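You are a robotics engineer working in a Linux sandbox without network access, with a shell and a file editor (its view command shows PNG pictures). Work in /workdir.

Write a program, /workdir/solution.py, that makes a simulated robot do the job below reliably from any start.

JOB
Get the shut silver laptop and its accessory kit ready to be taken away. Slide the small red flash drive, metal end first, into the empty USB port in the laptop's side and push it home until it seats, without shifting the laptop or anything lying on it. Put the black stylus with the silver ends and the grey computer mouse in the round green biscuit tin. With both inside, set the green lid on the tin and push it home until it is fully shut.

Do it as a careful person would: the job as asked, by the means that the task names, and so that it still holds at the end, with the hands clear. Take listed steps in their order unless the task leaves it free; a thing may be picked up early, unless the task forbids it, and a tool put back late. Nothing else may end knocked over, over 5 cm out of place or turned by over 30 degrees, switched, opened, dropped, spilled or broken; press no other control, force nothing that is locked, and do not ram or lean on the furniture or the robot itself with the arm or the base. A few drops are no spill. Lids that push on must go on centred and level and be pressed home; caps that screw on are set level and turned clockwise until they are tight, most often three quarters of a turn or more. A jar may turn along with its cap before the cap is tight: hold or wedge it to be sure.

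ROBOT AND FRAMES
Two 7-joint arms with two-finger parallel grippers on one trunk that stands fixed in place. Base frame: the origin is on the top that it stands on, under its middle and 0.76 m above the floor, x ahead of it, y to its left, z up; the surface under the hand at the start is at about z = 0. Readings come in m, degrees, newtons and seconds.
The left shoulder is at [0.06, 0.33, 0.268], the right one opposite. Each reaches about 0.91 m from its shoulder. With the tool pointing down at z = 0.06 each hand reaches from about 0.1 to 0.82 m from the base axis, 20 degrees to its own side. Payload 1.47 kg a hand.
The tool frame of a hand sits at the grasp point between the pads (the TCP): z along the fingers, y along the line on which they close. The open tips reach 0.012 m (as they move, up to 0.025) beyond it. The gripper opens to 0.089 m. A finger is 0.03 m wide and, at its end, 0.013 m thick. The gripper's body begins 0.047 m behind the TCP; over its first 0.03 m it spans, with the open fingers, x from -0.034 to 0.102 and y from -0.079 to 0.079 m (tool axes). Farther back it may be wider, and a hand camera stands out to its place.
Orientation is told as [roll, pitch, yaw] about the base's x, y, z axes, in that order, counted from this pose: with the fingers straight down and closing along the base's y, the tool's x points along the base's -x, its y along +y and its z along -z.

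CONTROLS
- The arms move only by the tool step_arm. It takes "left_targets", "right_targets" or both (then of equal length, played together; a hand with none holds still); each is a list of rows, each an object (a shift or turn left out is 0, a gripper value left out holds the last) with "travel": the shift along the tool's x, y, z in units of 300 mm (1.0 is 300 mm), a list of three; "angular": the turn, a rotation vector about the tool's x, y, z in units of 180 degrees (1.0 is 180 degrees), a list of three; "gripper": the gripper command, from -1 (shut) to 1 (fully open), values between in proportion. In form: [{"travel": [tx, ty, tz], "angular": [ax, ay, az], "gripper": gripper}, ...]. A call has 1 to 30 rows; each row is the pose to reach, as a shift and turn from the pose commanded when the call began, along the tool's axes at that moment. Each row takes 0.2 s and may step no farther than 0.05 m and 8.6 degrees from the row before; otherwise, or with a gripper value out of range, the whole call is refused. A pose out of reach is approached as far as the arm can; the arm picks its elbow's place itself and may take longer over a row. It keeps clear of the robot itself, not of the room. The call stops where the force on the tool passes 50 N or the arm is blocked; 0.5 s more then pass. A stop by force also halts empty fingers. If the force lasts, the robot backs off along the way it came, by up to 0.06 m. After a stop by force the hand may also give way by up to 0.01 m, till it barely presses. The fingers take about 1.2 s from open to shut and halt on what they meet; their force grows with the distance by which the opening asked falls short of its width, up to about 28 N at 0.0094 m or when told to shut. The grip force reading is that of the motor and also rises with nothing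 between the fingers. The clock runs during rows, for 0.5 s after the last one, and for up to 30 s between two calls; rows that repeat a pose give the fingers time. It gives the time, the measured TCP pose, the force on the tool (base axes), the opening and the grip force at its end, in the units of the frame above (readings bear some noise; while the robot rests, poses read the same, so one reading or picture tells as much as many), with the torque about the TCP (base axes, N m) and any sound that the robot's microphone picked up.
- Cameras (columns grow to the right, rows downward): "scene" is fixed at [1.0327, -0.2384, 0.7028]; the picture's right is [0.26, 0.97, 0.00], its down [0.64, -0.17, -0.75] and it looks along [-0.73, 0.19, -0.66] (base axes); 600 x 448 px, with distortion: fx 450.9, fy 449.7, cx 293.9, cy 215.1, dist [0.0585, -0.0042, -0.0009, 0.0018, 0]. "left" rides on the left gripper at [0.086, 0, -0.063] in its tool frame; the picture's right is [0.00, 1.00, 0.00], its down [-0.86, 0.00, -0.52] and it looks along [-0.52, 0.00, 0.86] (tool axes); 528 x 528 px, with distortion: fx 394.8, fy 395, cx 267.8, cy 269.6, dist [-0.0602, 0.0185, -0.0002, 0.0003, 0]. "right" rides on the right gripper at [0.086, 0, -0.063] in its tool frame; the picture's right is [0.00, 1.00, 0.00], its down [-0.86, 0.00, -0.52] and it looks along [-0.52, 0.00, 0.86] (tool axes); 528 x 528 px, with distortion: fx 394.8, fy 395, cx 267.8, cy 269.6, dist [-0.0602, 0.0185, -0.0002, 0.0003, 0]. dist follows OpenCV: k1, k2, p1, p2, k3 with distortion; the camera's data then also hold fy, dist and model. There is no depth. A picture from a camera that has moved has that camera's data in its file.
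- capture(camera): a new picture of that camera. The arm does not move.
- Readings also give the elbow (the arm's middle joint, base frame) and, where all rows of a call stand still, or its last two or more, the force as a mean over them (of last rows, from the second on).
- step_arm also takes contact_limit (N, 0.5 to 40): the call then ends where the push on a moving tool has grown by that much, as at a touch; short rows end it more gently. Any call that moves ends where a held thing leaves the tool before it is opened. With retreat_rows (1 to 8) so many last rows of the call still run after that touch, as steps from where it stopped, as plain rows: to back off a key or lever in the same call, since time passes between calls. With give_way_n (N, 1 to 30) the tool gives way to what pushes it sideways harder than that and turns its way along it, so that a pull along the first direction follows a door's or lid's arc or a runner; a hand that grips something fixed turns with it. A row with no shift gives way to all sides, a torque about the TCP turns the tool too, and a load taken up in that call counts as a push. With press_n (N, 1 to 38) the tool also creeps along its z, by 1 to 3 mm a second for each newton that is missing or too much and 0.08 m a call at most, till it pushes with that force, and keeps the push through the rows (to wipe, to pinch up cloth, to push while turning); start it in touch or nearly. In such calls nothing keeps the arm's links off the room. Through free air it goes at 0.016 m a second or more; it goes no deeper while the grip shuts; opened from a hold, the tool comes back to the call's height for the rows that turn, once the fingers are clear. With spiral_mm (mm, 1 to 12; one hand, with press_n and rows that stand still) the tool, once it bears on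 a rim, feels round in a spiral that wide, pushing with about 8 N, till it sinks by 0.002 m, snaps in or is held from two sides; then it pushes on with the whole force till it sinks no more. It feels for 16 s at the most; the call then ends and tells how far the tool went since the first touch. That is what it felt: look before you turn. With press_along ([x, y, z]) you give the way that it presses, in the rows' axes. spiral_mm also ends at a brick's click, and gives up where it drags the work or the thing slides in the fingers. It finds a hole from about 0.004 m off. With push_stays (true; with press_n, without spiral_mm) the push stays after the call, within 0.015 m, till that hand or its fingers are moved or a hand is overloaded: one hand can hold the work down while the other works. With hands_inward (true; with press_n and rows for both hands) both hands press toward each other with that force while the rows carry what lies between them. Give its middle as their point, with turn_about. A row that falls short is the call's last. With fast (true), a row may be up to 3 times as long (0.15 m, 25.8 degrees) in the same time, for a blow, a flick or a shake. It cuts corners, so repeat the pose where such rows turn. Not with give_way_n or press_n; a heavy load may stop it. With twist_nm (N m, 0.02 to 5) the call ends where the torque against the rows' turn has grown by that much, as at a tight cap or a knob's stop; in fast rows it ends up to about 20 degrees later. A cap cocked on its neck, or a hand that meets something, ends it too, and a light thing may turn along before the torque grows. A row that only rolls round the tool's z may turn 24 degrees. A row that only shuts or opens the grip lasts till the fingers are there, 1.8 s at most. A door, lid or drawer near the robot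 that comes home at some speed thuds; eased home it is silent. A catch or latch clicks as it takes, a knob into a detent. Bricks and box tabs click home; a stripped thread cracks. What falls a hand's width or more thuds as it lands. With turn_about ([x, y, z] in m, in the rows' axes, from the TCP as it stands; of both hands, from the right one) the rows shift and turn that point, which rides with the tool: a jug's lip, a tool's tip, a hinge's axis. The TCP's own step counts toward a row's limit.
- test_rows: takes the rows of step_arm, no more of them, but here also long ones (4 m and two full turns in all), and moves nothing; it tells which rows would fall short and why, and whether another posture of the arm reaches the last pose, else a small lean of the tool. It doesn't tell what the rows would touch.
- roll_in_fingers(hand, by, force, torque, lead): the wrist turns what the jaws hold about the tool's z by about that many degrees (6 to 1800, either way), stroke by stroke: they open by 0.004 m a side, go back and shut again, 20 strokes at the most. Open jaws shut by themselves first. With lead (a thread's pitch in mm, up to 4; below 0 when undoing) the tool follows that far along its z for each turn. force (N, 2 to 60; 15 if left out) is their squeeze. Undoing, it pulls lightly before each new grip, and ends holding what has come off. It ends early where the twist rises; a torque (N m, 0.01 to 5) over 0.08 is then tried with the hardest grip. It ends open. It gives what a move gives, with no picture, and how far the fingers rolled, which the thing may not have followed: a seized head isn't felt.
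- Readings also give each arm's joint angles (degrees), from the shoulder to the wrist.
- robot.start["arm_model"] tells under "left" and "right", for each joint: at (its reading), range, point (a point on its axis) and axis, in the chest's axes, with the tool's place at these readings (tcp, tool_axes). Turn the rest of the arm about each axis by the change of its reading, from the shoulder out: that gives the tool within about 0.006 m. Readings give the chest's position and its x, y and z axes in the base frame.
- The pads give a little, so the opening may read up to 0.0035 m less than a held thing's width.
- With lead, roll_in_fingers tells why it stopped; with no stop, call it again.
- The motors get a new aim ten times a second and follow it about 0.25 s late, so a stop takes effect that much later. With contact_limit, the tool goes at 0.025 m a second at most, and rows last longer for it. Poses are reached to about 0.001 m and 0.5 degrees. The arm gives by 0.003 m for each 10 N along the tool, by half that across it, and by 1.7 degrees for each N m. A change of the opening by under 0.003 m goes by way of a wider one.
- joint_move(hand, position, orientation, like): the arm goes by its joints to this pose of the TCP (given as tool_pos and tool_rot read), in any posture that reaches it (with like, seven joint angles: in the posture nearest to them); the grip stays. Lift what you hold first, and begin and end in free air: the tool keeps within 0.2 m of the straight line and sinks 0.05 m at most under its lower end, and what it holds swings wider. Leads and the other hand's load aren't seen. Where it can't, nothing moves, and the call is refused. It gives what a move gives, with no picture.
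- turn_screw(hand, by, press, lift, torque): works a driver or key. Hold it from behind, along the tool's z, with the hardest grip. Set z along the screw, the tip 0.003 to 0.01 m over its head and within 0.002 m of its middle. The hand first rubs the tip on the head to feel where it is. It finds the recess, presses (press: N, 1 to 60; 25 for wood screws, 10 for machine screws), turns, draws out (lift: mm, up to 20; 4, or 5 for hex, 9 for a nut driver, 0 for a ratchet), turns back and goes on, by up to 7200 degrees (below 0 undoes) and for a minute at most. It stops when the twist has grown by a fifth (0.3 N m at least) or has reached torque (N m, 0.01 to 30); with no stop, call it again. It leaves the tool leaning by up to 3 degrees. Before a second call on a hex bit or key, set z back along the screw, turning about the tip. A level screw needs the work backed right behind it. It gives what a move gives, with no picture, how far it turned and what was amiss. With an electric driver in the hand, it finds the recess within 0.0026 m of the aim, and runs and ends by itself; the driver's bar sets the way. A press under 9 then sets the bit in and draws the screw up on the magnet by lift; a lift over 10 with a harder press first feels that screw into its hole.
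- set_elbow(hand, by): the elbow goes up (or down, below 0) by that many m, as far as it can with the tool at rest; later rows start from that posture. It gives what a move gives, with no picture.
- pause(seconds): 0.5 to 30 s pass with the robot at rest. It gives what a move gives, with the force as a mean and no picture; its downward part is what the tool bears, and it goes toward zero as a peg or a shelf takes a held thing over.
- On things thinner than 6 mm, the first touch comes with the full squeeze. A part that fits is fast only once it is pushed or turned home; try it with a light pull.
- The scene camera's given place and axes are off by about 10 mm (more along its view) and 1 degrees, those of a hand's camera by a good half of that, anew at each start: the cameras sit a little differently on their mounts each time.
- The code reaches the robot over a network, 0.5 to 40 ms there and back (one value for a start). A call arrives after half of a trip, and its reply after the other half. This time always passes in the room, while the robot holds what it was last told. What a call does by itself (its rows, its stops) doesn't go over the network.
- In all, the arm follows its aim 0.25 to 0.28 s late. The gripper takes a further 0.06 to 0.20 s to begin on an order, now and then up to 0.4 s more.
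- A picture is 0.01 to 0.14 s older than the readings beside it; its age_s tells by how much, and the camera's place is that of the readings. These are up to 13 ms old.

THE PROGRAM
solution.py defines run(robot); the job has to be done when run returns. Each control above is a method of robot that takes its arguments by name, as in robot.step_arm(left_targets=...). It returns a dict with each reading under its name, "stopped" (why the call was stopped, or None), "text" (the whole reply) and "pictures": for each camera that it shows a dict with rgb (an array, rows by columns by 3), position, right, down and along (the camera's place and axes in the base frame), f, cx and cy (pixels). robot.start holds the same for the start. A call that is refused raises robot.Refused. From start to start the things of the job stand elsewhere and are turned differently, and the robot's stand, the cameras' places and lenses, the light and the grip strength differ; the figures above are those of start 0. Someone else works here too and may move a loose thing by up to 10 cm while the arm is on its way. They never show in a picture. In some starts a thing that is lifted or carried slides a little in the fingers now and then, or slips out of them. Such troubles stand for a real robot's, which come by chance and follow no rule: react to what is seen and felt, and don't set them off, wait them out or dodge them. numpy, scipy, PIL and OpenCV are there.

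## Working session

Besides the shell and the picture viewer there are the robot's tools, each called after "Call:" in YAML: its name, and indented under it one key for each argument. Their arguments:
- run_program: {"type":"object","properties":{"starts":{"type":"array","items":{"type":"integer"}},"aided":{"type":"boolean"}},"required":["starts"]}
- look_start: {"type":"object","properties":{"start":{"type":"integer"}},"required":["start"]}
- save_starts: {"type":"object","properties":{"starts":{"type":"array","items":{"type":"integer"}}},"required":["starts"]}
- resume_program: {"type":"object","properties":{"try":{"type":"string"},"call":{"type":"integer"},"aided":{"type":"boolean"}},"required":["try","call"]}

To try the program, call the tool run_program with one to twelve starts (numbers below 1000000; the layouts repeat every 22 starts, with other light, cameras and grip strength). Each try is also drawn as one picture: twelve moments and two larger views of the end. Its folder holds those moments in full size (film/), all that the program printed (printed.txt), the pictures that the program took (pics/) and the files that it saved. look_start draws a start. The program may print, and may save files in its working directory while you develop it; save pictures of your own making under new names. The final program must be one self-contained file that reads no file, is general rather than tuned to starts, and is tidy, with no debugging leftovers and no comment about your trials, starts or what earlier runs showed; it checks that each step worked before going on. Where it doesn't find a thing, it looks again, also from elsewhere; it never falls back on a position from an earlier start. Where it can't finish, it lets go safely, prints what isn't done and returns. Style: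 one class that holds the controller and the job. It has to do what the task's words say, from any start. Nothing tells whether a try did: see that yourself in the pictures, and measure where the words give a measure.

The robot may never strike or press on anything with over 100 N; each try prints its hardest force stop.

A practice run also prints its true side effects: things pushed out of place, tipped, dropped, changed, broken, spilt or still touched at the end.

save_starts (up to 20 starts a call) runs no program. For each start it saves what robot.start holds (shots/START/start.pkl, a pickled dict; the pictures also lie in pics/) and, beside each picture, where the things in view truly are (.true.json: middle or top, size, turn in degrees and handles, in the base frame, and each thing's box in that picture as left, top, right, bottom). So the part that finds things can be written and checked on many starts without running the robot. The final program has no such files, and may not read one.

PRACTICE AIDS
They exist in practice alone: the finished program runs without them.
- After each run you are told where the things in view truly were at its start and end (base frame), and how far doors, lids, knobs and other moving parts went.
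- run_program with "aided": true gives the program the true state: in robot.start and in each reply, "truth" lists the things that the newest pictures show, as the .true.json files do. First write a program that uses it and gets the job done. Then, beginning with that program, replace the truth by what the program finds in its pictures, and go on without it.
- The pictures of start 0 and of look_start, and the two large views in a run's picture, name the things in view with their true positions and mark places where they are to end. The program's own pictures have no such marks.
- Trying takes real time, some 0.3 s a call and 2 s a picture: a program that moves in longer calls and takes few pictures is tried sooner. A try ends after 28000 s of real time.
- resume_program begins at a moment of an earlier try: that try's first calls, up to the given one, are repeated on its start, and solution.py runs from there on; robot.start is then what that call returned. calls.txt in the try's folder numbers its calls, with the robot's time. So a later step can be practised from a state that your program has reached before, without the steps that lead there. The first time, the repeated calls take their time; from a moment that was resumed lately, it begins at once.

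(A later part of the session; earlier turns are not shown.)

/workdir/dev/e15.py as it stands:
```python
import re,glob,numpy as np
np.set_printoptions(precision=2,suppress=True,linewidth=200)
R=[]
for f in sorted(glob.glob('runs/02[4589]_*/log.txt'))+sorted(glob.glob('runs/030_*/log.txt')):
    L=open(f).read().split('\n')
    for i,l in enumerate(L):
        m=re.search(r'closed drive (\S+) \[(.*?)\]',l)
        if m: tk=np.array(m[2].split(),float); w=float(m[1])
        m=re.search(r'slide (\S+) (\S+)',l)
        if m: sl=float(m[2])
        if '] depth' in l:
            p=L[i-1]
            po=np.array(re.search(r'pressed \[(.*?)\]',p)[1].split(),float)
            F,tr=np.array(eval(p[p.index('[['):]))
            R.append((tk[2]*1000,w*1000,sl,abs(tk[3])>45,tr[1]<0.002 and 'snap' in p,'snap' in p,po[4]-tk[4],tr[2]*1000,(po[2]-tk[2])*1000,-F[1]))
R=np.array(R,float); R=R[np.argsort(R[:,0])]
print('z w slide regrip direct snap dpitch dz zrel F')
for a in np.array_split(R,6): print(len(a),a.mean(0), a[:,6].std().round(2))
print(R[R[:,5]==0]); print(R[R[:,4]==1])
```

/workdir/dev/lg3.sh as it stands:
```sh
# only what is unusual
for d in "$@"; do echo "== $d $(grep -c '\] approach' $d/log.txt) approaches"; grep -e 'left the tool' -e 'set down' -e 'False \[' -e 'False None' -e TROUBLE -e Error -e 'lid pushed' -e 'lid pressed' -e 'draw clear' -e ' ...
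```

Call:
run_program:
  starts: [1060,1061,1067,1072,1074,1076,1064,1058,1057,1059,1066,1077]

```text
start 1060: the program ran to its end; ended at 381 s after 213 calls; force stops 0; side effects: none; picture: runs/034_start1060/film.png
truly, at the start (base frame, m): stylus middle [0.343, 0.005, 0.005], turned -88.0 degrees; tin top [0.208, -0.008, 0.004], turned 83.0 degrees; computer mouse middle [0.455, -0.281, 0.019], turned -98.0 degrees; biscuit tin middle [0.208, -0.008, 0.043], turned 83.0 degrees; kitchen scale tare button middle [0.503, 0.135, 0.06], slid to -0.0 (shut 0.0, open 0.002); kitchen scale middle [0.589, 0.19, 0.053], turned -90.0 degrees; notebook middle [0.59, 0.19, 0.037], turned 0.0 degrees; laptop lid middle [0.548, 0.15, 0.014], turned to -0.0 degrees (shut 0.0, open 105.0); notebook middle [0.59, 0.19, 0.025], turned 0.0 degrees; laptop middle [0.55, 0.15, 0.007], turned -85.0 degrees; flash drive middle [0.486, -0.12, 0.004], turned -90.0 degrees; lid middle [0.28, 0.31, 0.017], turned -90.0 degrees; memory card middle [0.342, -0.315, 0.001], turned -20.0 degrees; mug middle [0.48, -0.41, 0.053], turned 115.0 degrees; stylus stand middle [0.575, -0.31, 0.025], turned -90.0 degrees; pencil middle [0.669, -0.344, 0.089], turned -9.0 degrees
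truly, at the end (base frame, m): stylus middle [0.342, 0.005, 0.005], turned -89.0 degrees; tin top [0.214, 0.079, 0.004], turned 84.0 degrees; computer mouse middle [0.455, -0.281, 0.019], turned -98.0 degrees; biscuit tin middle [0.214, 0.079, 0.043], turned 84.0 degrees; kitchen scale tare button middle [0.503, 0.135, 0.06], slid to -0.0 (shut 0.0, open 0.002); laptop lid middle [0.548, 0.15, 0.014], turned to -0.0 degrees (shut 0.0, open 105.0); kitchen scale middle [0.589, 0.19, 0.053], turned -90.0 degrees; laptop middle [0.55, 0.15, 0.007], turned -85.0 degrees; notebook middle [0.59, 0.19, 0.037], turned 0.0 degrees; lid middle [0.28, 0.31, 0.017], turned -90.0 degrees; notebook middle [0.59, 0.19, 0.025], turned 0.0 degrees; memory card middle [0.625, -0.002, 0.009], turned 5.0 degrees; flash drive middle [0.654, -0.018, 0.009], turned 5.0 degrees
truly, parts that move: kitchen scale tare button slides from 0 (shut) to 2 (open) mm: -0 at the start, -0 to -0 on the way, -0 at the end; laptop lid turns from 0 (shut) to 105 (open) degrees: -0 at the start, -0 to -0 on the way, -0 at the end; kitchen timer dial turns from 0 (shut) to 355 (open) degrees: 0 at the start, 0 to 0 on the way, 0 at the end
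Stopped because the stylus could not be picked up. Not done: put the stylus in the tin, put the mouse in the tin, shut the tin, confirm the result.

start 1061: the program ran to its end; ended at 333 s after 192 calls; force stops 0; side effects: none; picture: runs/034_start1061/film.png
truly, at the start (base frame, m): stylus middle [0.162, -0.213, 0.005], turned -109.0 degrees; tin top [0.298, 0.012, 0.004], turned 174.0 degrees; computer mouse middle [0.373, -0.189, 0.019], turned -67.0 degrees; biscuit tin middle [0.298, 0.012, 0.043], turned 174.0 degrees; kitchen scale tare button middle [0.503, 0.135, 0.06], slid to -0.0 (shut 0.0, open 0.002); kitchen scale middle [0.589, 0.19, 0.053], turned -90.0 degrees; laptop lid middle [0.548, 0.15, 0.014], turned to -0.0 degrees (shut 0.0, open 105.0); notebook middle [0.59, 0.19, 0.037], turned 0.0 degrees; laptop middle [0.55, 0.15, 0.007], turned -85.0 degrees; notebook middle [0.59, 0.19, 0.025], turned 0.0 degrees; flash drive middle [0.486, -0.12, 0.004], turned -90.0 degrees; memory card middle [0.625, -0.002, 0.009], turned 5.0 degrees; memory card middle [0.342, -0.315, 0.001], turned -20.0 degrees; stylus stand middle [0.575, -0.31, 0.025], turned -90.0 degrees; mug middle [0.48, -0.41, 0.053], turned 115.0 degrees; pencil middle [0.669, -0.344, 0.089], turned -9.0 degrees
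truly, at the end (base frame, m): biscuit tin middle [0.299, 0.013, 0.043], turned 174.0 degrees; flash drive middle [0.653, -0.018, 0.009], turned 5.0 degrees; memory card middle [0.625, -0.002, 0.009], turned 5.0 degrees; kitchen scale tare button middle [0.503, 0.135, 0.06], slid to -0.0 (shut 0.0, open 0.002); kitchen scale middle [0.589, 0.19, 0.053], turned -90.0 degrees; laptop lid middle [0.548, 0.15, 0.014], turned to -0.0 degrees (shut 0.0, open 105.0); notebook middle [0.59, 0.19, 0.037], turned 0.0 degrees; laptop middle [0.55, 0.15, 0.007], turned -85.0 degrees; notebook middle [0.59, 0.19, 0.025], turned 0.0 degrees; pencil middle [0.669, -0.344, 0.089], turned -9.0 degrees; marker pen middle [0.697, -0.333, 0.072], turned 37.0 degrees; lid middle [0.299, 0.013, 0.088], turned -90.0 degrees; stylus stand middle [0.575, -0.31, 0.025], turned -90.0 degrees; pen pot middle [0.7, -0.35, 0.049], turned -70.0 degrees; charging cord middle [0.373, 0.634, 0.002]
truly, parts that move: kitchen scale tare button slides from 0 (shut) to 2 (open) mm: -0 at the start, -0 to -0 on the way, -0 at the end; laptop lid turns from 0 (shut) to 105 (open) degrees: -0 at the start, -0 to -0 on the way, -0 at the end; kitchen timer dial turns from 0 (shut) to 355 (open) degrees: 0 at the start, 0 to 0 on the way, 0 at the end
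The drive is plugged in, and the tin is shut with the stylus and the mouse inside.

start 1067: the program ran to its end; ended at 364 s after 216 calls; force stops 0; side effects: none; picture: runs/034_start1067/film.png
truly, at the start (base frame, m): stylus middle [0.472, -0.045, 0.005], turned -41.0 degrees; computer mouse middle [0.102, -0.176, 0.019], turned -108.0 degrees; biscuit tin middle [0.257, 0.177, 0.043], turned 174.0 degrees; kitchen scale tare button middle [0.503, 0.335, 0.06], slid to -0.0 (shut 0.0, open 0.002); kitchen scale middle [0.589, 0.39, 0.053], turned -90.0 degrees; laptop lid middle [0.548, 0.35, 0.014], turned to -0.0 degrees (shut 0.0, open 105.0); notebook middle [0.59, 0.39, 0.037], turned 0.0 degrees; laptop middle [0.55, 0.35, 0.007], turned -85.0 degrees; notebook middle [0.59, 0.39, 0.025], turned 0.0 degrees; lid middle [0.28, 0.51, 0.017], turned -90.0 degrees; pencil middle [0.669, -0.144, 0.089], turned -9.0 degrees; memory card middle [0.625, 0.198, 0.009], turned 5.0 degrees; flash drive middle [0.486, 0.08, 0.004], turned -90.0 degrees; stylus stand middle [0.575, -0.11, 0.025], turned -90.0 degrees; mug middle [0.48, -0.21, 0.053], turned 115.0 degrees; pen middle [0.683, -0.172, 0.075], turned 49.0 degrees
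truly, at the end (base frame, m): biscuit tin middle [0.259, 0.174, 0.043], turned 175.0 degrees; memory card middle [0.625, 0.198, 0.009], turned 5.0 degrees; flash drive middle [0.654, 0.182, 0.009], turned 5.0 degrees; kitchen scale tare button middle [0.503, 0.335, 0.06], slid to -0.0 (shut 0.0, open 0.002); kitchen scale middle [0.589, 0.39, 0.053], turned -90.0 degrees; notebook middle [0.59, 0.39, 0.037], turned 0.0 degrees; laptop lid middle [0.548, 0.35, 0.014], turned to -0.0 degrees (shut 0.0, open 105.0); laptop middle [0.55, 0.35, 0.007], turned -85.0 degrees; notebook middle [0.59, 0.39, 0.025], turned 0.0 degrees; pencil middle [0.669, -0.144, 0.089], turned -9.0 degrees; pen middle [0.719, -0.128, 0.075], turned -132.0 degrees; marker pen middle [0.697, -0.133, 0.072], turned 37.0 degrees; lid middle [0.259, 0.174, 0.088], turned -92.0 degrees; stylus stand middle [0.575, -0.11, 0.025], turned -90.0 degrees; pencil middle [0.732, -0.155, 0.089], turned 170.0 degrees; pen middle [0.683, -0.172, 0.075], turned 49.0 degrees
truly, parts that move: kitchen scale tare button slides from 0 (shut) to 2 (open) mm: -0 at the start, -0 to -0 on the way, -0 at the end; laptop lid turns from 0 (shut) to 105 (open) degrees: -0 at the start, -0 to -0 on the way, -0 at the end; kitchen timer dial turns from 0 (shut) to 355 (open) degrees: 0 at the start, 0 to 0 on the way, 0 at the end
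The drive is plugged in, and the tin is shut with the stylus and the mouse inside.

start 1072: the program ran to its end; ended at 403 s after 233 calls; force stops 0; side effects: none; picture: runs/034_start1072/film.png
truly, at the start (base frame, m): stylus middle [0.205, -0.243, 0.005], turned -177.0 degrees; tin top [0.253, 0.037, 0.004], turned -31.0 degrees; computer mouse middle [0.299, -0.156, 0.019], turned 105.0 degrees; biscuit tin middle [0.253, 0.037, 0.043], turned -31.0 degrees; kitchen scale tare button middle [0.503, 0.135, 0.06], slid to -0.0 (shut 0.0, open 0.002); flash drive middle [0.486, -0.12, 0.004], turned -90.0 degrees; memory card middle [0.342, -0.315, 0.001], turned -20.0 degrees; mug middle [0.48, -0.41, 0.053], turned 115.0 degrees; kitchen scale middle [0.589, 0.19, 0.053], turned -90.0 degrees; laptop lid middle [0.548, 0.15, 0.014], turned to -0.0 degrees (shut 0.0, open 105.0); stylus stand middle [0.575, -0.31, 0.025], turned -90.0 degrees; notebook middle [0.59, 0.19, 0.037], turned 0.0 degrees; laptop middle [0.55, 0.15, 0.007], turned -85.0 degrees; pencil middle [0.669, -0.344, 0.089], turned -9.0 degrees; notebook middle [0.59, 0.19, 0.025], turned 0.0 degrees; lid middle [0.28, 0.31, 0.017], turned -90.0 degrees
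truly, at the end (base frame, m): biscuit tin middle [0.253, 0.036, 0.043], turned -31.0 degrees; memory card middle [0.625, -0.002, 0.009], turned 5.0 degrees; flash drive middle [0.654, -0.018, 0.009], turned 5.0 degrees; kitchen scale tare button middle [0.503, 0.135, 0.06], slid to -0.0 (shut 0.0, open 0.002); kitchen scale middle [0.589, 0.19, 0.053], turned -90.0 degrees; folded glasses middle [0.228, 0.87, 0.021], turned -86.0 degrees; laptop lid middle [0.548, 0.15, 0.014], turned to -0.0 degrees (shut 0.0, open 105.0); notebook middle [0.59, 0.19, 0.037], turned 0.0 degrees; laptop middle [0.55, 0.15, 0.007], turned -85.0 degrees; notebook middle [0.59, 0.19, 0.025], turned 0.0 degrees; power bank middle [0.315, 0.77, 0.012], turned -90.0 degrees; stylus stand middle [0.575, -0.31, 0.025], turned -90.0 degrees; pen pot middle [0.7, -0.35, 0.049], turned -70.0 degrees; lid middle [0.253, 0.036, 0.088], turned -90.0 degrees; charging cord middle [0.373, 0.634, 0.002]
truly, parts that move: kitchen scale tare button slides from 0 (shut) to 2 (open) mm: -0 at the start, -0 to -0 on the way, -0 at the end; laptop lid turns from 0 (shut) to 105 (open) degrees: -0 at the start, -0 to -0 on the way, -0 at the end; kitchen timer dial turns from 0 (shut) to 355 (open) degrees: 0 at the start, 0 to 0 on the way, 0 at the end
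The drive is plugged in, and the tin is shut with the stylus and the mouse inside.

start 1074: the program ran to its end; ended at 321 s after 184 calls; force stops 0; side effects: none; picture: runs/034_start1074/film.png
truly, at the start (base frame, m): stylus middle [0.542, -0.245, 0.005], turned 3.0 degrees; tin top [0.226, 0.079, 0.004], turned -8.0 degrees; computer mouse middle [0.107, -0.143, 0.019], turned 125.0 degrees; biscuit tin middle [0.226, 0.079, 0.043], turned -8.0 degrees; kitchen scale tare button middle [0.503, 0.135, 0.06], slid to -0.0 (shut 0.0, open 0.002); kitchen scale middle [0.589, 0.19, 0.053], turned -90.0 degrees; notebook middle [0.59, 0.19, 0.037], turned 0.0 degrees; laptop lid middle [0.548, 0.15, 0.014], turned to -0.0 degrees (shut 0.0, open 105.0); notebook middle [0.59, 0.19, 0.025], turned 0.0 degrees; laptop middle [0.55, 0.15, 0.007], turned -85.0 degrees; lid middle [0.28, 0.31, 0.017], turned -90.0 degrees; memory card middle [0.342, -0.315, 0.001], turned -20.0 degrees; flash drive middle [0.486, -0.12, 0.004], turned -90.0 degrees; mug middle [0.48, -0.41, 0.053], turned 115.0 degrees; stylus stand middle [0.575, -0.31, 0.025], turned -90.0 degrees; pencil middle [0.669, -0.344, 0.089], turned -9.0 degrees
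truly, at the end (base frame, m): biscuit tin middle [0.227, 0.077, 0.043], turned -8.0 degrees; flash drive middle [0.654, -0.018, 0.009], turned 5.0 degrees; memory card middle [0.625, -0.002, 0.009], turned 5.0 degrees; kitchen scale tare button middle [0.503, 0.135, 0.06], slid to -0.0 (shut 0.0, open 0.002); kitchen scale middle [0.589, 0.19, 0.053], turned -90.0 degrees; laptop lid middle [0.548, 0.15, 0.014], turned to -0.0 degrees (shut 0.0, open 105.0); notebook middle [0.59, 0.19, 0.037], turned 0.0 degrees; laptop middle [0.55, 0.15, 0.007], turned -85.0 degrees; notebook middle [0.59, 0.19, 0.025], turned 0.0 degrees; pencil middle [0.669, -0.344, 0.089], turned -9.0 degrees; pen middle [0.719, -0.328, 0.075], turned -132.0 degrees; marker pen middle [0.697, -0.333, 0.072], turned 37.0 degrees; pencil middle [0.732, -0.355, 0.089], turned 170.0 degrees; stylus stand middle [0.575, -0.31, 0.025], turned -90.0 degrees; pen middle [0.683, -0.372, 0.075], turned 49.0 degrees; pen middle [0.709, -0.376, 0.075], turned 111.0 degrees
truly, parts that move: kitchen scale tare button slides from 0 (shut) to 2 (open) mm: -0 at the start, -0 to -0 on the way, -0 at the end; laptop lid turns from 0 (shut) to 105 (open) degrees: -0 at the start, -0 to -0 on the way, -0 at the end; kitchen timer dial turns from 0 (shut) to 355 (open) degrees: 0 at the start, 0 to 0 on the way, 0 at the end
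The drive is plugged in, and the tin is shut with the stylus and the mouse inside.

start 1076: the program ran to its end; ended at 387 s after 212 calls; force stops 0; side effects: none; picture: runs/034_start1076/film.png
truly, at the start (base frame, m): stylus middle [0.187, -0.223, 0.005], turned -119.0 degrees; computer mouse middle [0.459, -0.246, 0.019], turned 27.0 degrees; biscuit tin middle [0.162, 0.024, 0.043], turned -90.0 degrees; kitchen scale tare button middle [0.503, 0.135, 0.06], slid to -0.0 (shut 0.0, open 0.002); kitchen scale middle [0.589, 0.19, 0.053], turned -90.0 degrees; laptop lid middle [0.548, 0.15, 0.014], turned to -0.0 degrees (shut 0.0, open 105.0); notebook middle [0.59, 0.19, 0.037], turned 0.0 degrees; notebook middle [0.59, 0.19, 0.025], turned 0.0 degrees; laptop middle [0.55, 0.15, 0.007], turned -85.0 degrees; memory card middle [0.342, -0.315, 0.001], turned -20.0 degrees; mug middle [0.48, -0.41, 0.053], turned 115.0 degrees; flash drive middle [0.486, -0.12, 0.004], turned -90.0 degrees; stylus stand middle [0.575, -0.31, 0.025], turned -90.0 degrees; memory card middle [0.625, -0.002, 0.009], turned 5.0 degrees; lid middle [0.28, 0.31, 0.017], turned -90.0 degrees; pencil middle [0.669, -0.344, 0.089], turned -9.0 degrees
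truly, at the end (base frame, m): biscuit tin middle [0.163, 0.023, 0.043], turned -90.0 degrees; memory card middle [0.625, -0.002, 0.009], turned 5.0 degrees; flash drive middle [0.654, -0.018, 0.009], turned 5.0 degrees; kitchen scale tare button middle [0.503, 0.135, 0.06], slid to -0.0 (shut 0.0, open 0.002); kitchen scale middle [0.589, 0.19, 0.053], turned -90.0 degrees; laptop lid middle [0.548, 0.15, 0.014], turned to -0.0 degrees (shut 0.0, open 105.0); notebook middle [0.59, 0.19, 0.037], turned 0.0 degrees; laptop middle [0.55, 0.15, 0.007], turned -85.0 degrees; notebook middle [0.59, 0.19, 0.025], turned 0.0 degrees; pencil middle [0.669, -0.344, 0.089], turned -9.0 degrees; power bank middle [0.315, 0.77, 0.012], turned -90.0 degrees; stylus stand middle [0.575, -0.31, 0.025], turned -90.0 degrees; pen pot middle [0.7, -0.35, 0.049], turned -70.0 degrees; charging cord middle [0.373, 0.634, 0.002]
truly, parts that move: kitchen scale tare button slides from 0 (shut) to 2 (open) mm: -0 at the start, -0 to -0 on the way, -0 at the end; laptop lid turns from 0 (shut) to 105 (open) degrees: -0 at the start, -0 to -0 on the way, -0 at the end; kitchen timer dial turns from 0 (shut) to 355 (open) degrees: 0 at the start, 0 to 0 on the way, 0 at the end
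The drive is plugged in, and the tin is shut with the stylus and the mouse inside.

start 1064: the program ran to its end; ended at 371 s after 217 calls; force stops 0; side effects: none; picture: runs/034_start1064/film.png
truly, at the start (base frame, m): stylus middle [0.64, -0.207, 0.005], turned 19.0 degrees; tin top [0.212, 0.019, 0.004], turned 166.0 degrees; computer mouse middle [0.198, -0.255, 0.019], turned -29.0 degrees; biscuit tin middle [0.212, 0.019, 0.043], turned 166.0 degrees; kitchen scale tare button middle [0.503, 0.085, 0.06], slid to -0.0 (shut 0.0, open 0.002); memory card middle [0.342, -0.365, 0.001], turned -20.0 degrees; kitchen scale middle [0.589, 0.14, 0.053], turned -90.0 degrees; flash drive middle [0.486, -0.17, 0.004], turned -90.0 degrees; laptop lid middle [0.548, 0.1, 0.014], turned to -0.0 degrees (shut 0.0, open 105.0); mug middle [0.48, -0.46, 0.053], turned 115.0 degrees; notebook middle [0.59, 0.14, 0.037], turned 0.0 degrees; laptop middle [0.55, 0.1, 0.007], turned -85.0 degrees; notebook middle [0.59, 0.14, 0.025], turned 0.0 degrees; stylus stand middle [0.575, -0.36, 0.025], turned -90.0 degrees; lid middle [0.28, 0.26, 0.017], turned -90.0 degrees; pencil middle [0.669, -0.394, 0.089], turned -9.0 degrees
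truly, at the end (base frame, m): biscuit tin middle [0.212, 0.02, 0.043], turned 166.0 degrees; memory card middle [0.625, -0.052, 0.009], turned 5.0 degrees; flash drive middle [0.654, -0.068, 0.009], turned 5.0 degrees; kitchen scale tare button middle [0.503, 0.085, 0.06], slid to -0.0 (shut 0.0, open 0.002); kitchen scale middle [0.589, 0.14, 0.053], turned -90.0 degrees; folded glasses middle [0.228, 0.82, 0.021], turned -86.0 degrees; laptop lid middle [0.548, 0.1, 0.014], turned to -0.0 degrees (shut 0.0, open 105.0); notebook middle [0.59, 0.14, 0.037], turned 0.0 degrees; laptop middle [0.55, 0.1, 0.007], turned -85.0 degrees; notebook middle [0.59, 0.14, 0.025], turned 0.0 degrees; pencil middle [0.669, -0.394, 0.089], turned -9.0 degrees; pen middle [0.719, -0.378, 0.075], turned -132.0 degrees; marker pen middle [0.697, -0.383, 0.072], turned 37.0 degrees; power bank middle [0.315, 0.72, 0.012], turned -90.0 degrees; stylus stand middle [0.575, -0.36, 0.025], turned -90.0 degrees; pencil middle [0.732, -0.405, 0.089], turned 170.0 degrees
truly, parts that move: kitchen scale tare button slides from 0 (shut) to 2 (open) mm: -0 at the start, -0 to -0 on the way, -0 at the end; laptop lid turns from 0 (shut) to 105 (open) degrees: -0 at the start, -0 to -0 on the way, -0 at the end; kitchen timer dial turns from 0 (shut) to 355 (open) degrees: 0 at the start, 0 to 0 on the way, 0 at the end
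The drive is plugged in, and the tin is shut with the stylus and the mouse inside.

start 1058: the program ran to its end; ended at 347 s after 207 calls; force stops 0; side effects: none; picture: runs/034_start1058/film.png
truly, at the start (base frame, m): stylus middle [0.438, -0.164, 0.005], turned 97.0 degrees; tin top [0.281, 0.082, 0.004], turned -87.0 degrees; computer mouse middle [0.087, -0.175, 0.019], turned 151.0 degrees; biscuit tin middle [0.281, 0.082, 0.043], turned -87.0 degrees; kitchen scale tare button middle [0.503, 0.235, 0.06], slid to -0.0 (shut 0.0, open 0.002); flash drive middle [0.486, -0.02, 0.004], turned -90.0 degrees; stylus stand middle [0.575, -0.21, 0.025], turned -90.0 degrees; kitchen scale middle [0.589, 0.29, 0.053], turned -90.0 degrees; memory card middle [0.342, -0.215, 0.001], turned -20.0 degrees; pencil middle [0.669, -0.244, 0.089], turned -9.0 degrees; mug middle [0.48, -0.31, 0.053], turned 115.0 degrees; laptop lid middle [0.548, 0.25, 0.014], turned to -0.0 degrees (shut 0.0, open 105.0); notebook middle [0.59, 0.29, 0.037], turned 0.0 degrees; laptop middle [0.55, 0.25, 0.007], turned -85.0 degrees; lid middle [0.28, 0.41, 0.017], turned -90.0 degrees; notebook middle [0.59, 0.29, 0.025], turned 0.0 degrees
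truly, at the end (base frame, m): biscuit tin middle [0.281, 0.083, 0.043], turned -87.0 degrees; memory card middle [0.625, 0.098, 0.009], turned 5.0 degrees; flash drive middle [0.654, 0.082, 0.009], turned 5.0 degrees; kitchen scale tare button middle [0.503, 0.235, 0.06], slid to -0.0 (shut 0.0, open 0.002); kitchen scale middle [0.589, 0.29, 0.053], turned -90.0 degrees; notebook middle [0.59, 0.29, 0.037], turned 0.0 degrees; laptop lid middle [0.548, 0.25, 0.014], turned to -0.0 degrees (shut 0.0, open 105.0); laptop middle [0.55, 0.25, 0.007], turned -85.0 degrees; notebook middle [0.59, 0.29, 0.025], turned 0.0 degrees; lid middle [0.281, 0.083, 0.088], turned -90.0 degrees; pencil middle [0.669, -0.244, 0.089], turned -9.0 degrees; pen middle [0.719, -0.228, 0.075], turned -132.0 degrees; marker pen middle [0.697, -0.233, 0.072], turned 37.0 degrees; stylus stand middle [0.575, -0.21, 0.025], turned -90.0 degrees; pencil middle [0.732, -0.255, 0.089], turned 170.0 degrees; pen middle [0.683, -0.272, 0.075], turned 49.0 degrees
truly, parts that move: kitchen scale tare button slides from 0 (shut) to 2 (open) mm: -0 at the start, -0 to -0 on the way, -0 at the end; laptop lid turns from 0 (shut) to 105 (open) degrees: -0 at the start, -0 to -0 on the way, -0 at the end; kitchen timer dial turns from 0 (shut) to 355 (open) degrees: 0 at the start, 0 to 0 on the way, 0 at the end
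The drive is plugged in, and the tin is shut with the stylus and the mouse inside.

start 1057: the program ran to its end; ended at 369 s after 214 calls; force stops 0; side effects: none; picture: runs/034_start1057/film.png
truly, at the start (base frame, m): stylus middle [0.42, -0.522, 0.005], turned -180.0 degrees; tin top [0.191, -0.124, 0.004], turned -168.0 degrees; computer mouse middle [0.165, -0.528, 0.019], turned -109.0 degrees; biscuit tin middle [0.191, -0.124, 0.043], turned -168.0 degrees; mug middle [0.48, -0.61, 0.053], turned 115.0 degrees; memory card middle [0.342, -0.515, 0.001], turned -20.0 degrees; stylus stand middle [0.575, -0.51, 0.025], turned -90.0 degrees; pencil middle [0.669, -0.544, 0.089], turned -9.0 degrees; coaster middle [0.487, -0.626, 0.003], turned -90.0 degrees; flash drive middle [0.486, -0.32, 0.004], turned -90.0 degrees; pen middle [0.683, -0.572, 0.075], turned 49.0 degrees; stylus middle [0.262, -0.61, 0.005], turned -82.0 degrees; marker pen middle [0.697, -0.533, 0.072], turned 37.0 degrees; pen middle [0.719, -0.528, 0.075], turned -132.0 degrees; pen middle [0.709, -0.576, 0.075], turned 111.0 degrees; kitchen scale tare button middle [0.503, -0.065, 0.06], slid to -0.0 (shut 0.0, open 0.002)
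truly, at the end (base frame, m): biscuit tin middle [0.191, -0.123, 0.043], turned -168.0 degrees; memory card middle [0.625, -0.202, 0.009], turned 5.0 degrees; flash drive middle [0.654, -0.218, 0.009], turned 5.0 degrees; kitchen scale tare button middle [0.503, -0.065, 0.06], slid to -0.0 (shut 0.0, open 0.002); kitchen scale middle [0.589, -0.01, 0.053], turned -90.0 degrees; laptop lid middle [0.548, -0.05, 0.014], turned to -0.0 degrees (shut 0.0, open 105.0); notebook middle [0.59, -0.01, 0.037], turned 0.0 degrees; laptop middle [0.55, -0.05, 0.007], turned -85.0 degrees; notebook middle [0.59, -0.01, 0.025], turned 0.0 degrees; stylus stand middle [0.575, -0.51, 0.025], turned -90.0 degrees; pen pot middle [0.7, -0.55, 0.049], turned -70.0 degrees
truly, parts that move: kitchen scale tare button slides from 0 (shut) to 2 (open) mm: -0 at the start, -0 to -0 on the way, -0 at the end; laptop lid turns from 0 (shut) to 105 (open) degrees: -0 at the start, -0 to -0 on the way, -0 at the end
The drive is plugged in, and the tin is shut with the stylus and the mouse inside.

start 1059: the program ran to its end; ended at 306 s after 173 calls; force stops 0; side effects: none; picture: runs/034_start1059/film.png
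truly, at the start (base frame, m): stylus middle [0.544, 0.03, 0.005], turned 7.0 degrees; tin top [0.238, -0.015, 0.004], turned -93.0 degrees; computer mouse middle [0.154, -0.195, 0.019], turned 127.0 degrees; biscuit tin middle [0.238, -0.015, 0.043], turned -93.0 degrees; kitchen scale tare button middle [0.503, 0.235, 0.06], slid to -0.0 (shut 0.0, open 0.002); kitchen scale middle [0.589, 0.29, 0.053], turned -90.0 degrees; flash drive middle [0.486, -0.02, 0.004], turned -90.0 degrees; memory card middle [0.342, -0.215, 0.001], turned -20.0 degrees; laptop lid middle [0.548, 0.25, 0.014], turned to -0.0 degrees (shut 0.0, open 105.0); notebook middle [0.59, 0.29, 0.037], turned 0.0 degrees; laptop middle [0.55, 0.25, 0.007], turned -85.0 degrees; notebook middle [0.59, 0.29, 0.025], turned 0.0 degrees; lid middle [0.28, 0.41, 0.017], turned -90.0 degrees; mug middle [0.48, -0.31, 0.053], turned 115.0 degrees; stylus stand middle [0.575, -0.21, 0.025], turned -90.0 degrees; pencil middle [0.669, -0.244, 0.089], turned -9.0 degrees
truly, at the end (base frame, m): biscuit tin middle [0.238, -0.016, 0.043], turned -93.0 degrees; memory card middle [0.625, 0.098, 0.009], turned 5.0 degrees; flash drive middle [0.654, 0.082, 0.009], turned 5.0 degrees; kitchen scale tare button middle [0.503, 0.235, 0.06], slid to -0.0 (shut 0.0, open 0.002); kitchen scale middle [0.589, 0.29, 0.053], turned -90.0 degrees; notebook middle [0.59, 0.29, 0.037], turned 0.0 degrees; laptop lid middle [0.548, 0.25, 0.014], turned to -0.0 degrees (shut 0.0, open 105.0); laptop middle [0.55, 0.25, 0.007], turned -85.0 degrees; notebook middle [0.59, 0.29, 0.025], turned 0.0 degrees; marker pen middle [0.697, -0.233, 0.072], turned 37.0 degrees; stylus stand middle [0.575, -0.21, 0.025],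 turned -90.0 degrees; pen pot middle [0.7, -0.25, 0.049], turned -70.0 degrees; lid middle [0.238, -0.016, 0.087], turned -90.0 degrees
truly, parts that move: kitchen scale tare button slides from 0 (shut) to 2 (open) mm: -0 at the start, -0 to -0 on the way, -0 at the end; laptop lid turns from 0 (shut) to 105 (open) degrees: -0 at the start, -0 to -0 on the way, -0 at the end; kitchen timer dial turns from 0 (shut) to 355 (open) degrees: 0 at the start, 0 to 0 on the way, 0 at the end
The drive is plugged in, and the tin is shut with the stylus and the mouse inside.

start 1066: the program ran to its end; ended at 329 s after 190 calls; force stops 0; side effects: none; picture: runs/034_start1066/film.png
truly, at the start (base frame, m): stylus middle [0.399, -0.213, 0.005], turned -11.0 degrees; tin top [0.18, -0.001, 0.004], turned -87.0 degrees; computer mouse middle [0.072, -0.189, 0.019], turned 112.0 degrees; biscuit tin middle [0.18, -0.001, 0.043], turned -87.0 degrees; kitchen scale tare button middle [0.503, 0.135, 0.06], slid to -0.0 (shut 0.0, open 0.002); flash drive middle [0.486, -0.12, 0.004], turned -90.0 degrees; memory card middle [0.342, -0.315, 0.001], turned -20.0 degrees; kitchen scale middle [0.589, 0.19, 0.053], turned -90.0 degrees; lid middle [0.28, 0.31, 0.017], turned -90.0 degrees; mug middle [0.48, -0.41, 0.053], turned 115.0 degrees; laptop lid middle [0.548, 0.15, 0.014], turned to -0.0 degrees (shut 0.0, open 105.0); stylus stand middle [0.575, -0.31, 0.025], turned -90.0 degrees; notebook middle [0.59, 0.19, 0.037], turned 0.0 degrees; pencil middle [0.669, -0.344, 0.089], turned -9.0 degrees; laptop middle [0.55, 0.15, 0.007], turned -85.0 degrees; notebook middle [0.59, 0.19, 0.025], turned 0.0 degrees
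truly, at the end (base frame, m): biscuit tin middle [0.179, -0.003, 0.043], turned -87.0 degrees; flash drive middle [0.652, -0.018, 0.009], turned 5.0 degrees; memory card middle [0.624, -0.002, 0.009], turned 5.0 degrees; kitchen scale tare button middle [0.502, 0.135, 0.06], slid to -0.0 (shut 0.0, open 0.002); kitchen scale middle [0.589, 0.19, 0.053], turned -90.0 degrees; laptop lid middle [0.548, 0.15, 0.014], turned to -0.0 degrees (shut 0.0, open 105.0); notebook middle [0.589, 0.19, 0.037], turned 0.0 degrees; laptop middle [0.55, 0.15, 0.007], turned -85.0 degrees; notebook middle [0.589, 0.19, 0.025], turned 0.0 degrees; pencil middle [0.669, -0.344, 0.089], turned -9.0 degrees; marker pen middle [0.697, -0.333, 0.072], turned 37.0 degrees; power bank middle [0.315, 0.77, 0.012], turned -90.0 degrees; stylus stand middle [0.575, -0.31, 0.025], turned -90.0 degrees; pen middle [0.683, -0.372, 0.075], turned 49.0 degrees; pen pot middle [0.7, -0.35, 0.049], turned -70.0 degrees; charging cord middle [0.373, 0.634, 0.002]
truly, parts that move: kitchen scale tare button slides from 0 (shut) to 2 (open) mm: -0 at the start, -0 to -0 on the way, -0 at the end; laptop lid turns from 0 (shut) to 105 (open) degrees: -0 at the start, -0 to -0 on the way, -0 at the end; kitchen timer dial turns from 0 (shut) to 355 (open) degrees: 0 at the start, 0 to 0 on the way, 0 at the end
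The drive is plugged in, and the tin is shut with the stylus and the mouse inside.

start 1077: the program ran to its end; ended at 376 s after 246 calls; force stops 0; side effects: none; picture: runs/034_start1077/film.png
truly, at the start (base frame, m): stylus middle [0.396, -0.11, 0.005], turned -138.0 degrees; tin top [0.234, 0.103, 0.004], turned 91.0 degrees; computer mouse middle [0.035, -0.144, 0.019], turned 18.0 degrees; biscuit tin middle [0.234, 0.103, 0.043], turned 91.0 degrees; kitchen scale tare button middle [0.503, 0.235, 0.06], slid to -0.0 (shut 0.0, open 0.002); flash drive middle [0.486, -0.02, 0.004], turned -90.0 degrees; memory card middle [0.342, -0.215, 0.001], turned -20.0 degrees; lid middle [0.28, 0.41, 0.017], turned -90.0 degrees; kitchen scale middle [0.589, 0.29, 0.053], turned -90.0 degrees; mug middle [0.48, -0.31, 0.053], turned 115.0 degrees; laptop lid middle [0.548, 0.25, 0.014], turned to -0.0 degrees (shut 0.0, open 105.0); stylus stand middle [0.575, -0.21, 0.025], turned -90.0 degrees; notebook middle [0.59, 0.29, 0.037], turned 0.0 degrees; notebook middle [0.59, 0.29, 0.025], turned 0.0 degrees; laptop middle [0.55, 0.25, 0.007], turned -85.0 degrees; pencil middle [0.669, -0.244, 0.089], turned -9.0 degrees
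truly, at the end (base frame, m): biscuit tin middle [0.233, 0.104, 0.043], turned 91.0 degrees; memory card middle [0.625, 0.098, 0.009], turned 5.0 degrees; flash drive middle [0.654, 0.082, 0.009], turned 5.0 degrees; kitchen scale tare button middle [0.503, 0.235, 0.06], slid to -0.0 (shut 0.0, open 0.002); kitchen scale middle [0.589, 0.29, 0.053], turned -90.0 degrees; notebook middle [0.59, 0.29, 0.037], turned 0.0 degrees; laptop lid middle [0.548, 0.25, 0.014], turned to -0.0 degrees (shut 0.0, open 105.0); laptop middle [0.55, 0.25, 0.007], turned -85.0 degrees; notebook middle [0.59, 0.29, 0.025], turned 0.0 degrees; pencil middle [0.669, -0.244, 0.089], turned -9.0 degrees; pen middle [0.719, -0.228, 0.075], turned -132.0 degrees; marker pen middle [0.697, -0.233, 0.072], turned 37.0 degrees; stylus stand middle [0.575, -0.21, 0.025], turned -90.0 degrees; pencil middle [0.732, -0.255, 0.089], turned 170.0 degrees; lid middle [0.233, 0.104, 0.088], turned -90.0 degrees; pen middle [0.683, -0.272, 0.075], turned 49.0 degrees
truly, parts that move: kitchen scale tare button slides from 0 (shut) to 2 (open) mm: -0 at the start, -0 to -0 on the way, -0 at the end; laptop lid turns from 0 (shut) to 105 (open) degrees: -0 at the start, -0 to -0 on the way, -0 at the end; kitchen timer dial turns from 0 (shut) to 355 (open) degrees: 0 at the start, 0 to 0 on the way, 0 at the end
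The drive is plugged in, and the tin is shut with the stylus and the mouse inside.
```

```bash
cd /workdir; sh dev/lg3.sh runs/034_* | grep -v -e 'lid pushed.*True' -e 'lid pressed 0.000' -e 'draw clear'; sed -i "s/glob.glob('runs\/02\[4589\]_\*\/log.txt'))+sorted(glob.glob('runs\/030_\*\/log.txt'))/glob.glob('runs\/034_*\/log.txt'))/; s/^print(R\[R.*/print(R)/; /array_split/d" dev/e15.py; python3 dev/e15.py
```

```text
== runs/034_start1057 5 approaches
[137] set down drive True 0.0146
== runs/034_start1058 5 approaches
[135] set down drive True 0.015
== runs/034_start1059 4 approaches
[293] lid pressed -1.6278e-05
== runs/034_start1060 9 approaches
[149] set down drive True 0.0151
[201] locate stylus False [ 0.3407 0.0089 91.7064]
[381] TROUBLE the stylus could not be picked up
== runs/034_start1061 4 approaches
== runs/034_start1064 5 approaches
[248] locate mouse False [ 0.1982 -0.2554 58.2374]
== runs/034_start1066 4 approaches
== runs/034_start1067 5 approaches
[234] locate mouse False [ 0.1008 -0.1755 160.0095] 0.42/0.57
[328] lid pushed [-0.0004 0.0041 0.0118 -0.7 -0.4 -1.2 ] False
== runs/034_start1072 6 approaches
[148] set down drive True 0.0147
[332] stop left [ 0.2822 0.3037 0.1757 -180. 0.2 0. ] the held thing left the tool None
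[332] set down lid False 0.0001
== runs/034_start1074 4 approaches
== runs/034_start1076 5 approaches
[145] set down drive True 0.0147
== runs/034_start1077 6 approaches
[245] stop left [ 0.0888 -0.178 0.0944 111.4 34.9 -0.3 ] the arm was blocked (arm near the robot's body); the 
[246] stop left [ 0.0889 -0.1783 0.0937 111.4 34.9 -0.3 ] the arm was blocked (arm near the robot's body); the
z w slide regrip direct snap dpitch dz zrel F
[[25.2  15.3   0.36  1.    0.    1.    0.1  -0.7   6.    4.16]
 [25.2  15.    0.16  1.    0.    1.    0.5  -0.1   5.8   3.73]
 [25.3  15.1   0.9   0.    0.    1.    1.1   1.2   6.7   4.87]
 [25.3  15.2  -0.8   1.    0.    1.    0.9   1.    6.4   4.97]
 [25.3  15.1   0.4   0.    0.    1.   -0.2  -1.8   5.5   5.61]
 [25.3  15.4  -0.82  0.    0.    1.    0.4   0.8   6.    4.71]
 [25.3  15.2   0.09  1.    0.    1.    1.    1.    6.8   5.11]
 [25.4  14.8  -0.52  0.    0.    1.    0.7   1.7   6.3   4.75]
 [25.4  14.6   0.45  1.    0.    1.    1.2   1.5   6.7   4.81]
 [25.4  15.3  -0.59  0.    1.    1.    0.3  -0.1   5.8   2.64]
 [25.5  15.4   0.21  0.    0.    1.    0.2  -1.    5.9   4.28]
 [26.8  15.3   0.79  0.    0.    1.    0.9  -2.    5.1   5.27]]
```

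```bash
cd /workdir; cat runs/034_start1060/log.txt | cut -c1-220 | tail -80; ls runs/034_start1060 runs/034_start1060/film; wc -l dev/*.py
```

```text
[53]   locate tin True [ 0.2079 -0.0072  0.    ] 0.83/0.92
[53]   locate lid True [0.2807 0.3097 0.    ] 0.94/1.00
[53]   locate laptop True [ 0.5508  0.1502 95.0025] 0.62/0.86 0.55/0.51
[53]   locate mouse True [  0.454   -0.2806 171.9322] 0.94/0.89 0.41/0.61
[53]   locate stylus True [ 0.3407  0.0089 91.7064] 0.91/0.84 0.88/0.47
[53]   locate drive True [ 0.4798 -0.1198  0.3458] 0.83/0.99 0.64/0.47
[95]   port score 1.6626343727111816 -0.08749999999999933 0.009800000000000007
[95] port [ 0.652  -0.0037 95.0025]
[106]   locate drive True [ 0.4795 -0.1202  0.0226] 0.85/0.98 0.85/0.98 0.85/0.98 0.85/0.98
[116] approach drive right (-0.013, 0, 0, 0) (np.float64(0.26), np.float64(0.7), np.float64(0.083), 0) [  14.   -4.   13.  114.    1.   70. -153.]
[119]   locate drive True [ 0.4783 -0.1192 -0.0046] 0.87/0.85 0.87/0.85 0.87/0.85
[119]  descend drive shift [-1.2213  1.0193  0.     -0.0272  0.      0.    ]
[126]   stop right [ 0.4665 -0.1183  0.0248 -0.1     0.      0.1   ] stopped in row 6 (right hand): the force on the tool changed by as much as was asked; the  None
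[127]   locate drive True [ 0.4782 -0.119   0.1392] 0.69/1.00 0.69/1.00
[127]  descend drive shift [-0.1284  0.1607  0.      0.1438  0.      0.    ]
[130]  closed drive 0.0151 [ 0.4665 -0.1181  0.0252 -0.1     0.      0.1   ]
[149] at port: slide -0.6824318715333267 1.1176441915833626 aside 0.6103500724840506 [-0.0017 -0.0015  0.0009 -0.1025 -0.2    -0.4   ]
[149] set down drive True 0.0151
[151]   stop right [ 0.6555 -0.0649  0.0255 94.9    -0.1    -0.4   ] stopped in row 6 (right hand): the force on the tool changed by as much as was asked; the  None
[160]   locate drive True [ 0.654  -0.0513 95.221 ] 0.84/1.00 0.00/0.49
[166] approach drive right (-0.013, 0, 0, 0) (np.float64(0.19), np.float64(0.0), np.float64(0.284), 0) [ 27.  40.  -5.  53.   3.  87. 107.]
[168]   locate drive True [ 0.6539 -0.052  95.4269] 0.81/0.85 0.81/0.85
[168]  descend drive shift [-0.0925 -0.7081  0.      0.206   0.      0.    ]
[177]   locate drive True [ 0.6539 -0.0517 95.5965] 0.68/0.99 0.68/0.99
[177]  descend drive shift [0.0618 0.3074 0.     0.1696 0.     0.    ]
[179]  closed drive 0.0152 [ 0.6551 -0.0657  0.0253 95.3     0.      0.    ]
[183] at port: slide 0.037320725809350204 -0.8049011887593142 aside 0.47954024635028997 [-0.0009 -0.0002  0.0008 -0.2025  0.      0.    ]
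[183]   port score 1.3130981922149658 -0.00019999999999996756 0.008600000000000007
[190]  pressed [ 0.6552 -0.0377  0.0317 95.      0.9     0.1   ] snap  it sank and bears again, or is held from two side [[0.67, -4.97, -0.46], [-0.0022, 0.0121, 0.001]]
[190] depth 0.012029070985768182 [ 0.6522 -0.0041 95.0025]
[201]   locate stylus False [ 0.3407  0.0089 91.7064]
[208]   locate stylus True [ 0.3415  0.0043 91.2507] 0.97/0.81 0.97/0.81
[216] approach stylus left (0.034, 0, 38, -7) (np.float64(1.74), np.float64(0.0), np.float64(0.01), 0) [ 60. -30. -29. 144.  28.  50. -75.]
[218]   locate stylus True [ 0.341   0.0045 91.9478] 0.94/0.78 0.94/0.82
[218]  descend stylus shift [-1.1912  0.2246 -0.      0.6971  0.      0.    ]
[223]   stop left [ 0.3418  0.0522  0.0664 91.5    38.2    -6.9   ] stopped in row 4 (left hand): the force on the tool changed by as much as was asked; the c None
[224]   stop left [ 0.3416  0.0525  0.0662 91.4    38.2    -7.    ] stopped in row 1 (left hand): the force on the tool changed by as much as was asked; the c None
[233]   locate stylus True [ 0.3414  0.0041 91.1299] 0.92/0.74 0.92/0.81
[240] approach stylus left (0.034, 0, 25, -7) (np.float64(2.19), np.float64(2.0), np.float64(0.005), 0) [ 43. -22.  -9. 136.  24.  59. -67.]
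[243]   locate stylus True [ 0.3407  0.0043 91.6603] 0.88/0.59 0.88/0.68
[243]  descend stylus shift [-1.04    0.2263  0.      0.5304  0.      0.    ]
[248]   stop left [ 0.3433  0.0491  0.0586 91.4    25.     -7.1   ] stopped in row 4 (left hand): the force on the tool changed by as much as was asked; the c None
[249]   stop left [ 0.3442  0.049   0.0575 91.3    25.     -7.1   ] stopped in row 1 (left hand): the force on the tool changed by as much as was asked; the c None
[258]   locate stylus True [ 0.3414  0.0041 91.1142] 0.94/0.71 0.94/0.83
[266] approach stylus left (0.034, 0, 38, -7) (np.float64(2.64), np.float64(0.0), np.float64(0.01), 0) [ 59. -29. -28. 144.  29.  50. -75.]
[268]   locate stylus True [ 0.3409  0.0042 91.8153] 0.94/0.84 0.94/0.84
[268]  descend stylus shift [-1.0802  0.162   0.      0.7012  0.      0.    ]
[273]   stop left [ 0.3418  0.0536  0.0649 91.3    38.     -7.2   ] stopped in row 4 (left hand): the force on the tool changed by as much as was asked; the c None
[274]   stop left [ 0.3419  0.0538  0.0644 91.3    37.9    -7.2   ] stopped in row 1 (left hand): the force on the tool changed by as much as was asked; the c None
[283]   locate stylus True [ 0.3413  0.0041 91.0676] 0.95/0.71 0.95/0.79
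[291] approach stylus left (0.034, 0, 25, -7) (np.float64(3.07), np.float64(2.0), np.float64(0.005), 0) [ 44. -22. -10. 136.  24.  59. -68.]
[293]   locate stylus True [ 0.3409  0.0041 91.5406] 0.89/0.70 0.89/0.76
[293]  descend stylus shift [-0.7526  0.0327  0.      0.473   0.      0.    ]
[298]   stop left [ 0.3438  0.0506  0.0574 91.7    24.6    -7.3   ] stopped in row 4 (left hand): the force on the tool changed by as much as was asked; the c None
[299]   stop left [ 0.3437  0.0502  0.0572 91.7    24.6    -7.3   ] stopped in row 1 (left hand): the force on the tool changed by as much as was asked; the c None
[306]   locate stylus True [ 0.3417  0.0057 91.2382] 0.80/0.52 0.80/0.62
[311] approach stylus left (0.034, 0, 25, -7) (np.float64(3.26), np.float64(0.5), np.float64(0.006), 0) [ 41. -22.  -8. 136.  25.  59. -68.]
[314]   locate stylus True [ 0.3409  0.0031 91.7033] 0.87/0.67 0.87/0.74
[314]  descend stylus shift [-1.181  -2.5391  0.      0.4651  0.      0.    ]
[319]   stop left [ 0.3418  0.0476  0.0591 91.5    25.2    -6.8   ] stopped in row 4 (left hand): the force on the tool changed by as much as was asked; the c None
[320]   stop left [ 0.3426  0.0474  0.0577 91.5    25.2    -6.8   ] stopped in row 1 (left hand): the force on the tool changed by as much as was asked; the c None
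[329]   locate stylus True [ 0.3415  0.0045 91.1481] 0.96/0.85 0.96/0.84
[337] approach stylus right (-0.034, 180, 38, 7) (np.float64(3.54), np.float64(0.0), np.float64(0.002), 0) [ 57. -26. -26. 142.  32.  52. -79.]
[340]   locate stylus True [ 0.3413  0.0058 91.3089] 0.89/0.88 0.89/0.88
[340]  descend stylus shift [-0.0491  1.3506 -0.      0.1608  0.      0.    ]
[347]   stop right [  0.3463  -0.0441   0.031  -88.3     37.9      6.9   ] stopped in row 6 (right hand): the force on the tool changed by as much as was asked; the  None
[348]   locate stylus True [ 0.341   0.0059 91.5135] 0.87/0.74 0.87/0.80
[348]  descend stylus shift [-0.1581  0.1471  0.      0.2046  0.      0.    ]
[350]  closed stylus 0.0136 [  0.3454  -0.0446   0.0307 -88.3     37.9      6.9   ]
[363]   locate stylus True [ 0.3412  0.0044 90.5862] 0.95/0.83 0.95/0.81
[371] approach stylus left (0.034, 0, 38, -7) (np.float64(3.84), np.float64(0.0), np.float64(0.011), 0) [ 59. -29. -28. 144.  29.  51. -76.]
[373]   locate stylus True [ 0.3406  0.0045 91.3004] 0.91/0.78 0.91/0.79
[373]  descend stylus shift [-1.307   0.1645  0.      0.7142  0.      0.    ]
[378]   stop left [ 0.3442  0.0544  0.0614 91.3    37.8    -7.3   ] stopped in row 4 (left hand): the force on the tool changed by as much as was asked; the c None
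[379]   stop left [ 0.3442  0.0544  0.0611 91.4    37.7    -7.4   ] stopped in row 1 (left hand): the force on the tool changed by as much as was asked; the c None
[381] TROUBLE the stylus could not be picked up
runs/034_start1060:
all.pkl
calls.txt
film
film.png
log.txt
pics
printed.txt
solution.py

runs/034_start1060/film:
00_0s.png
01_23s.png
02_41s.png
03_86s.png
04_105s.png
05_126s.png
06_163s.png
07_194s.png
08_230s.png
09_273s.png
10_328s.png
11_381s.png
   143 dev/a_head.py
   249 dev/b_see.py
    48 dev/base.py
   237 dev/c_move.py
    56 dev/cal1.py
    79 dev/cal2.py
    44 dev/cal3.py
    12 dev/col.py
    17 dev/col2.py
    46 dev/col3.py
    83 dev/core.py
   366 dev/d_job.py
    19 dev/e1.py
    25 dev/e10.py
    19 dev/e11.py
    10 dev/e12.py
    20 dev/e13.py
     8 dev/e14.py
    18 dev/e15.py
    32 dev/e16.py
    14 dev/e17.py
    13 dev/e2.py
    27 dev/e3.py
    24 dev/e4.py
    23 dev/e5.py
    30 dev/e6.py
    15 dev/e7.py
     8 dev/e8.py
     7 dev/e9.py
    11 dev/mont.py
    22 dev/off.py
    29 dev/port1.py
     9 dev/t1.py
    15 dev/t2.py
    17 dev/t3.py
    20 dev/t4.py
     5 dev/t5.py
    20 dev/t6.py
    33 dev/t7.py
    14 dev/t8.py
     8 dev/truth.py
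    11 dev/vw.py
    12 dev/x1.py
    18 dev/z_dev.py
  1936 total
```

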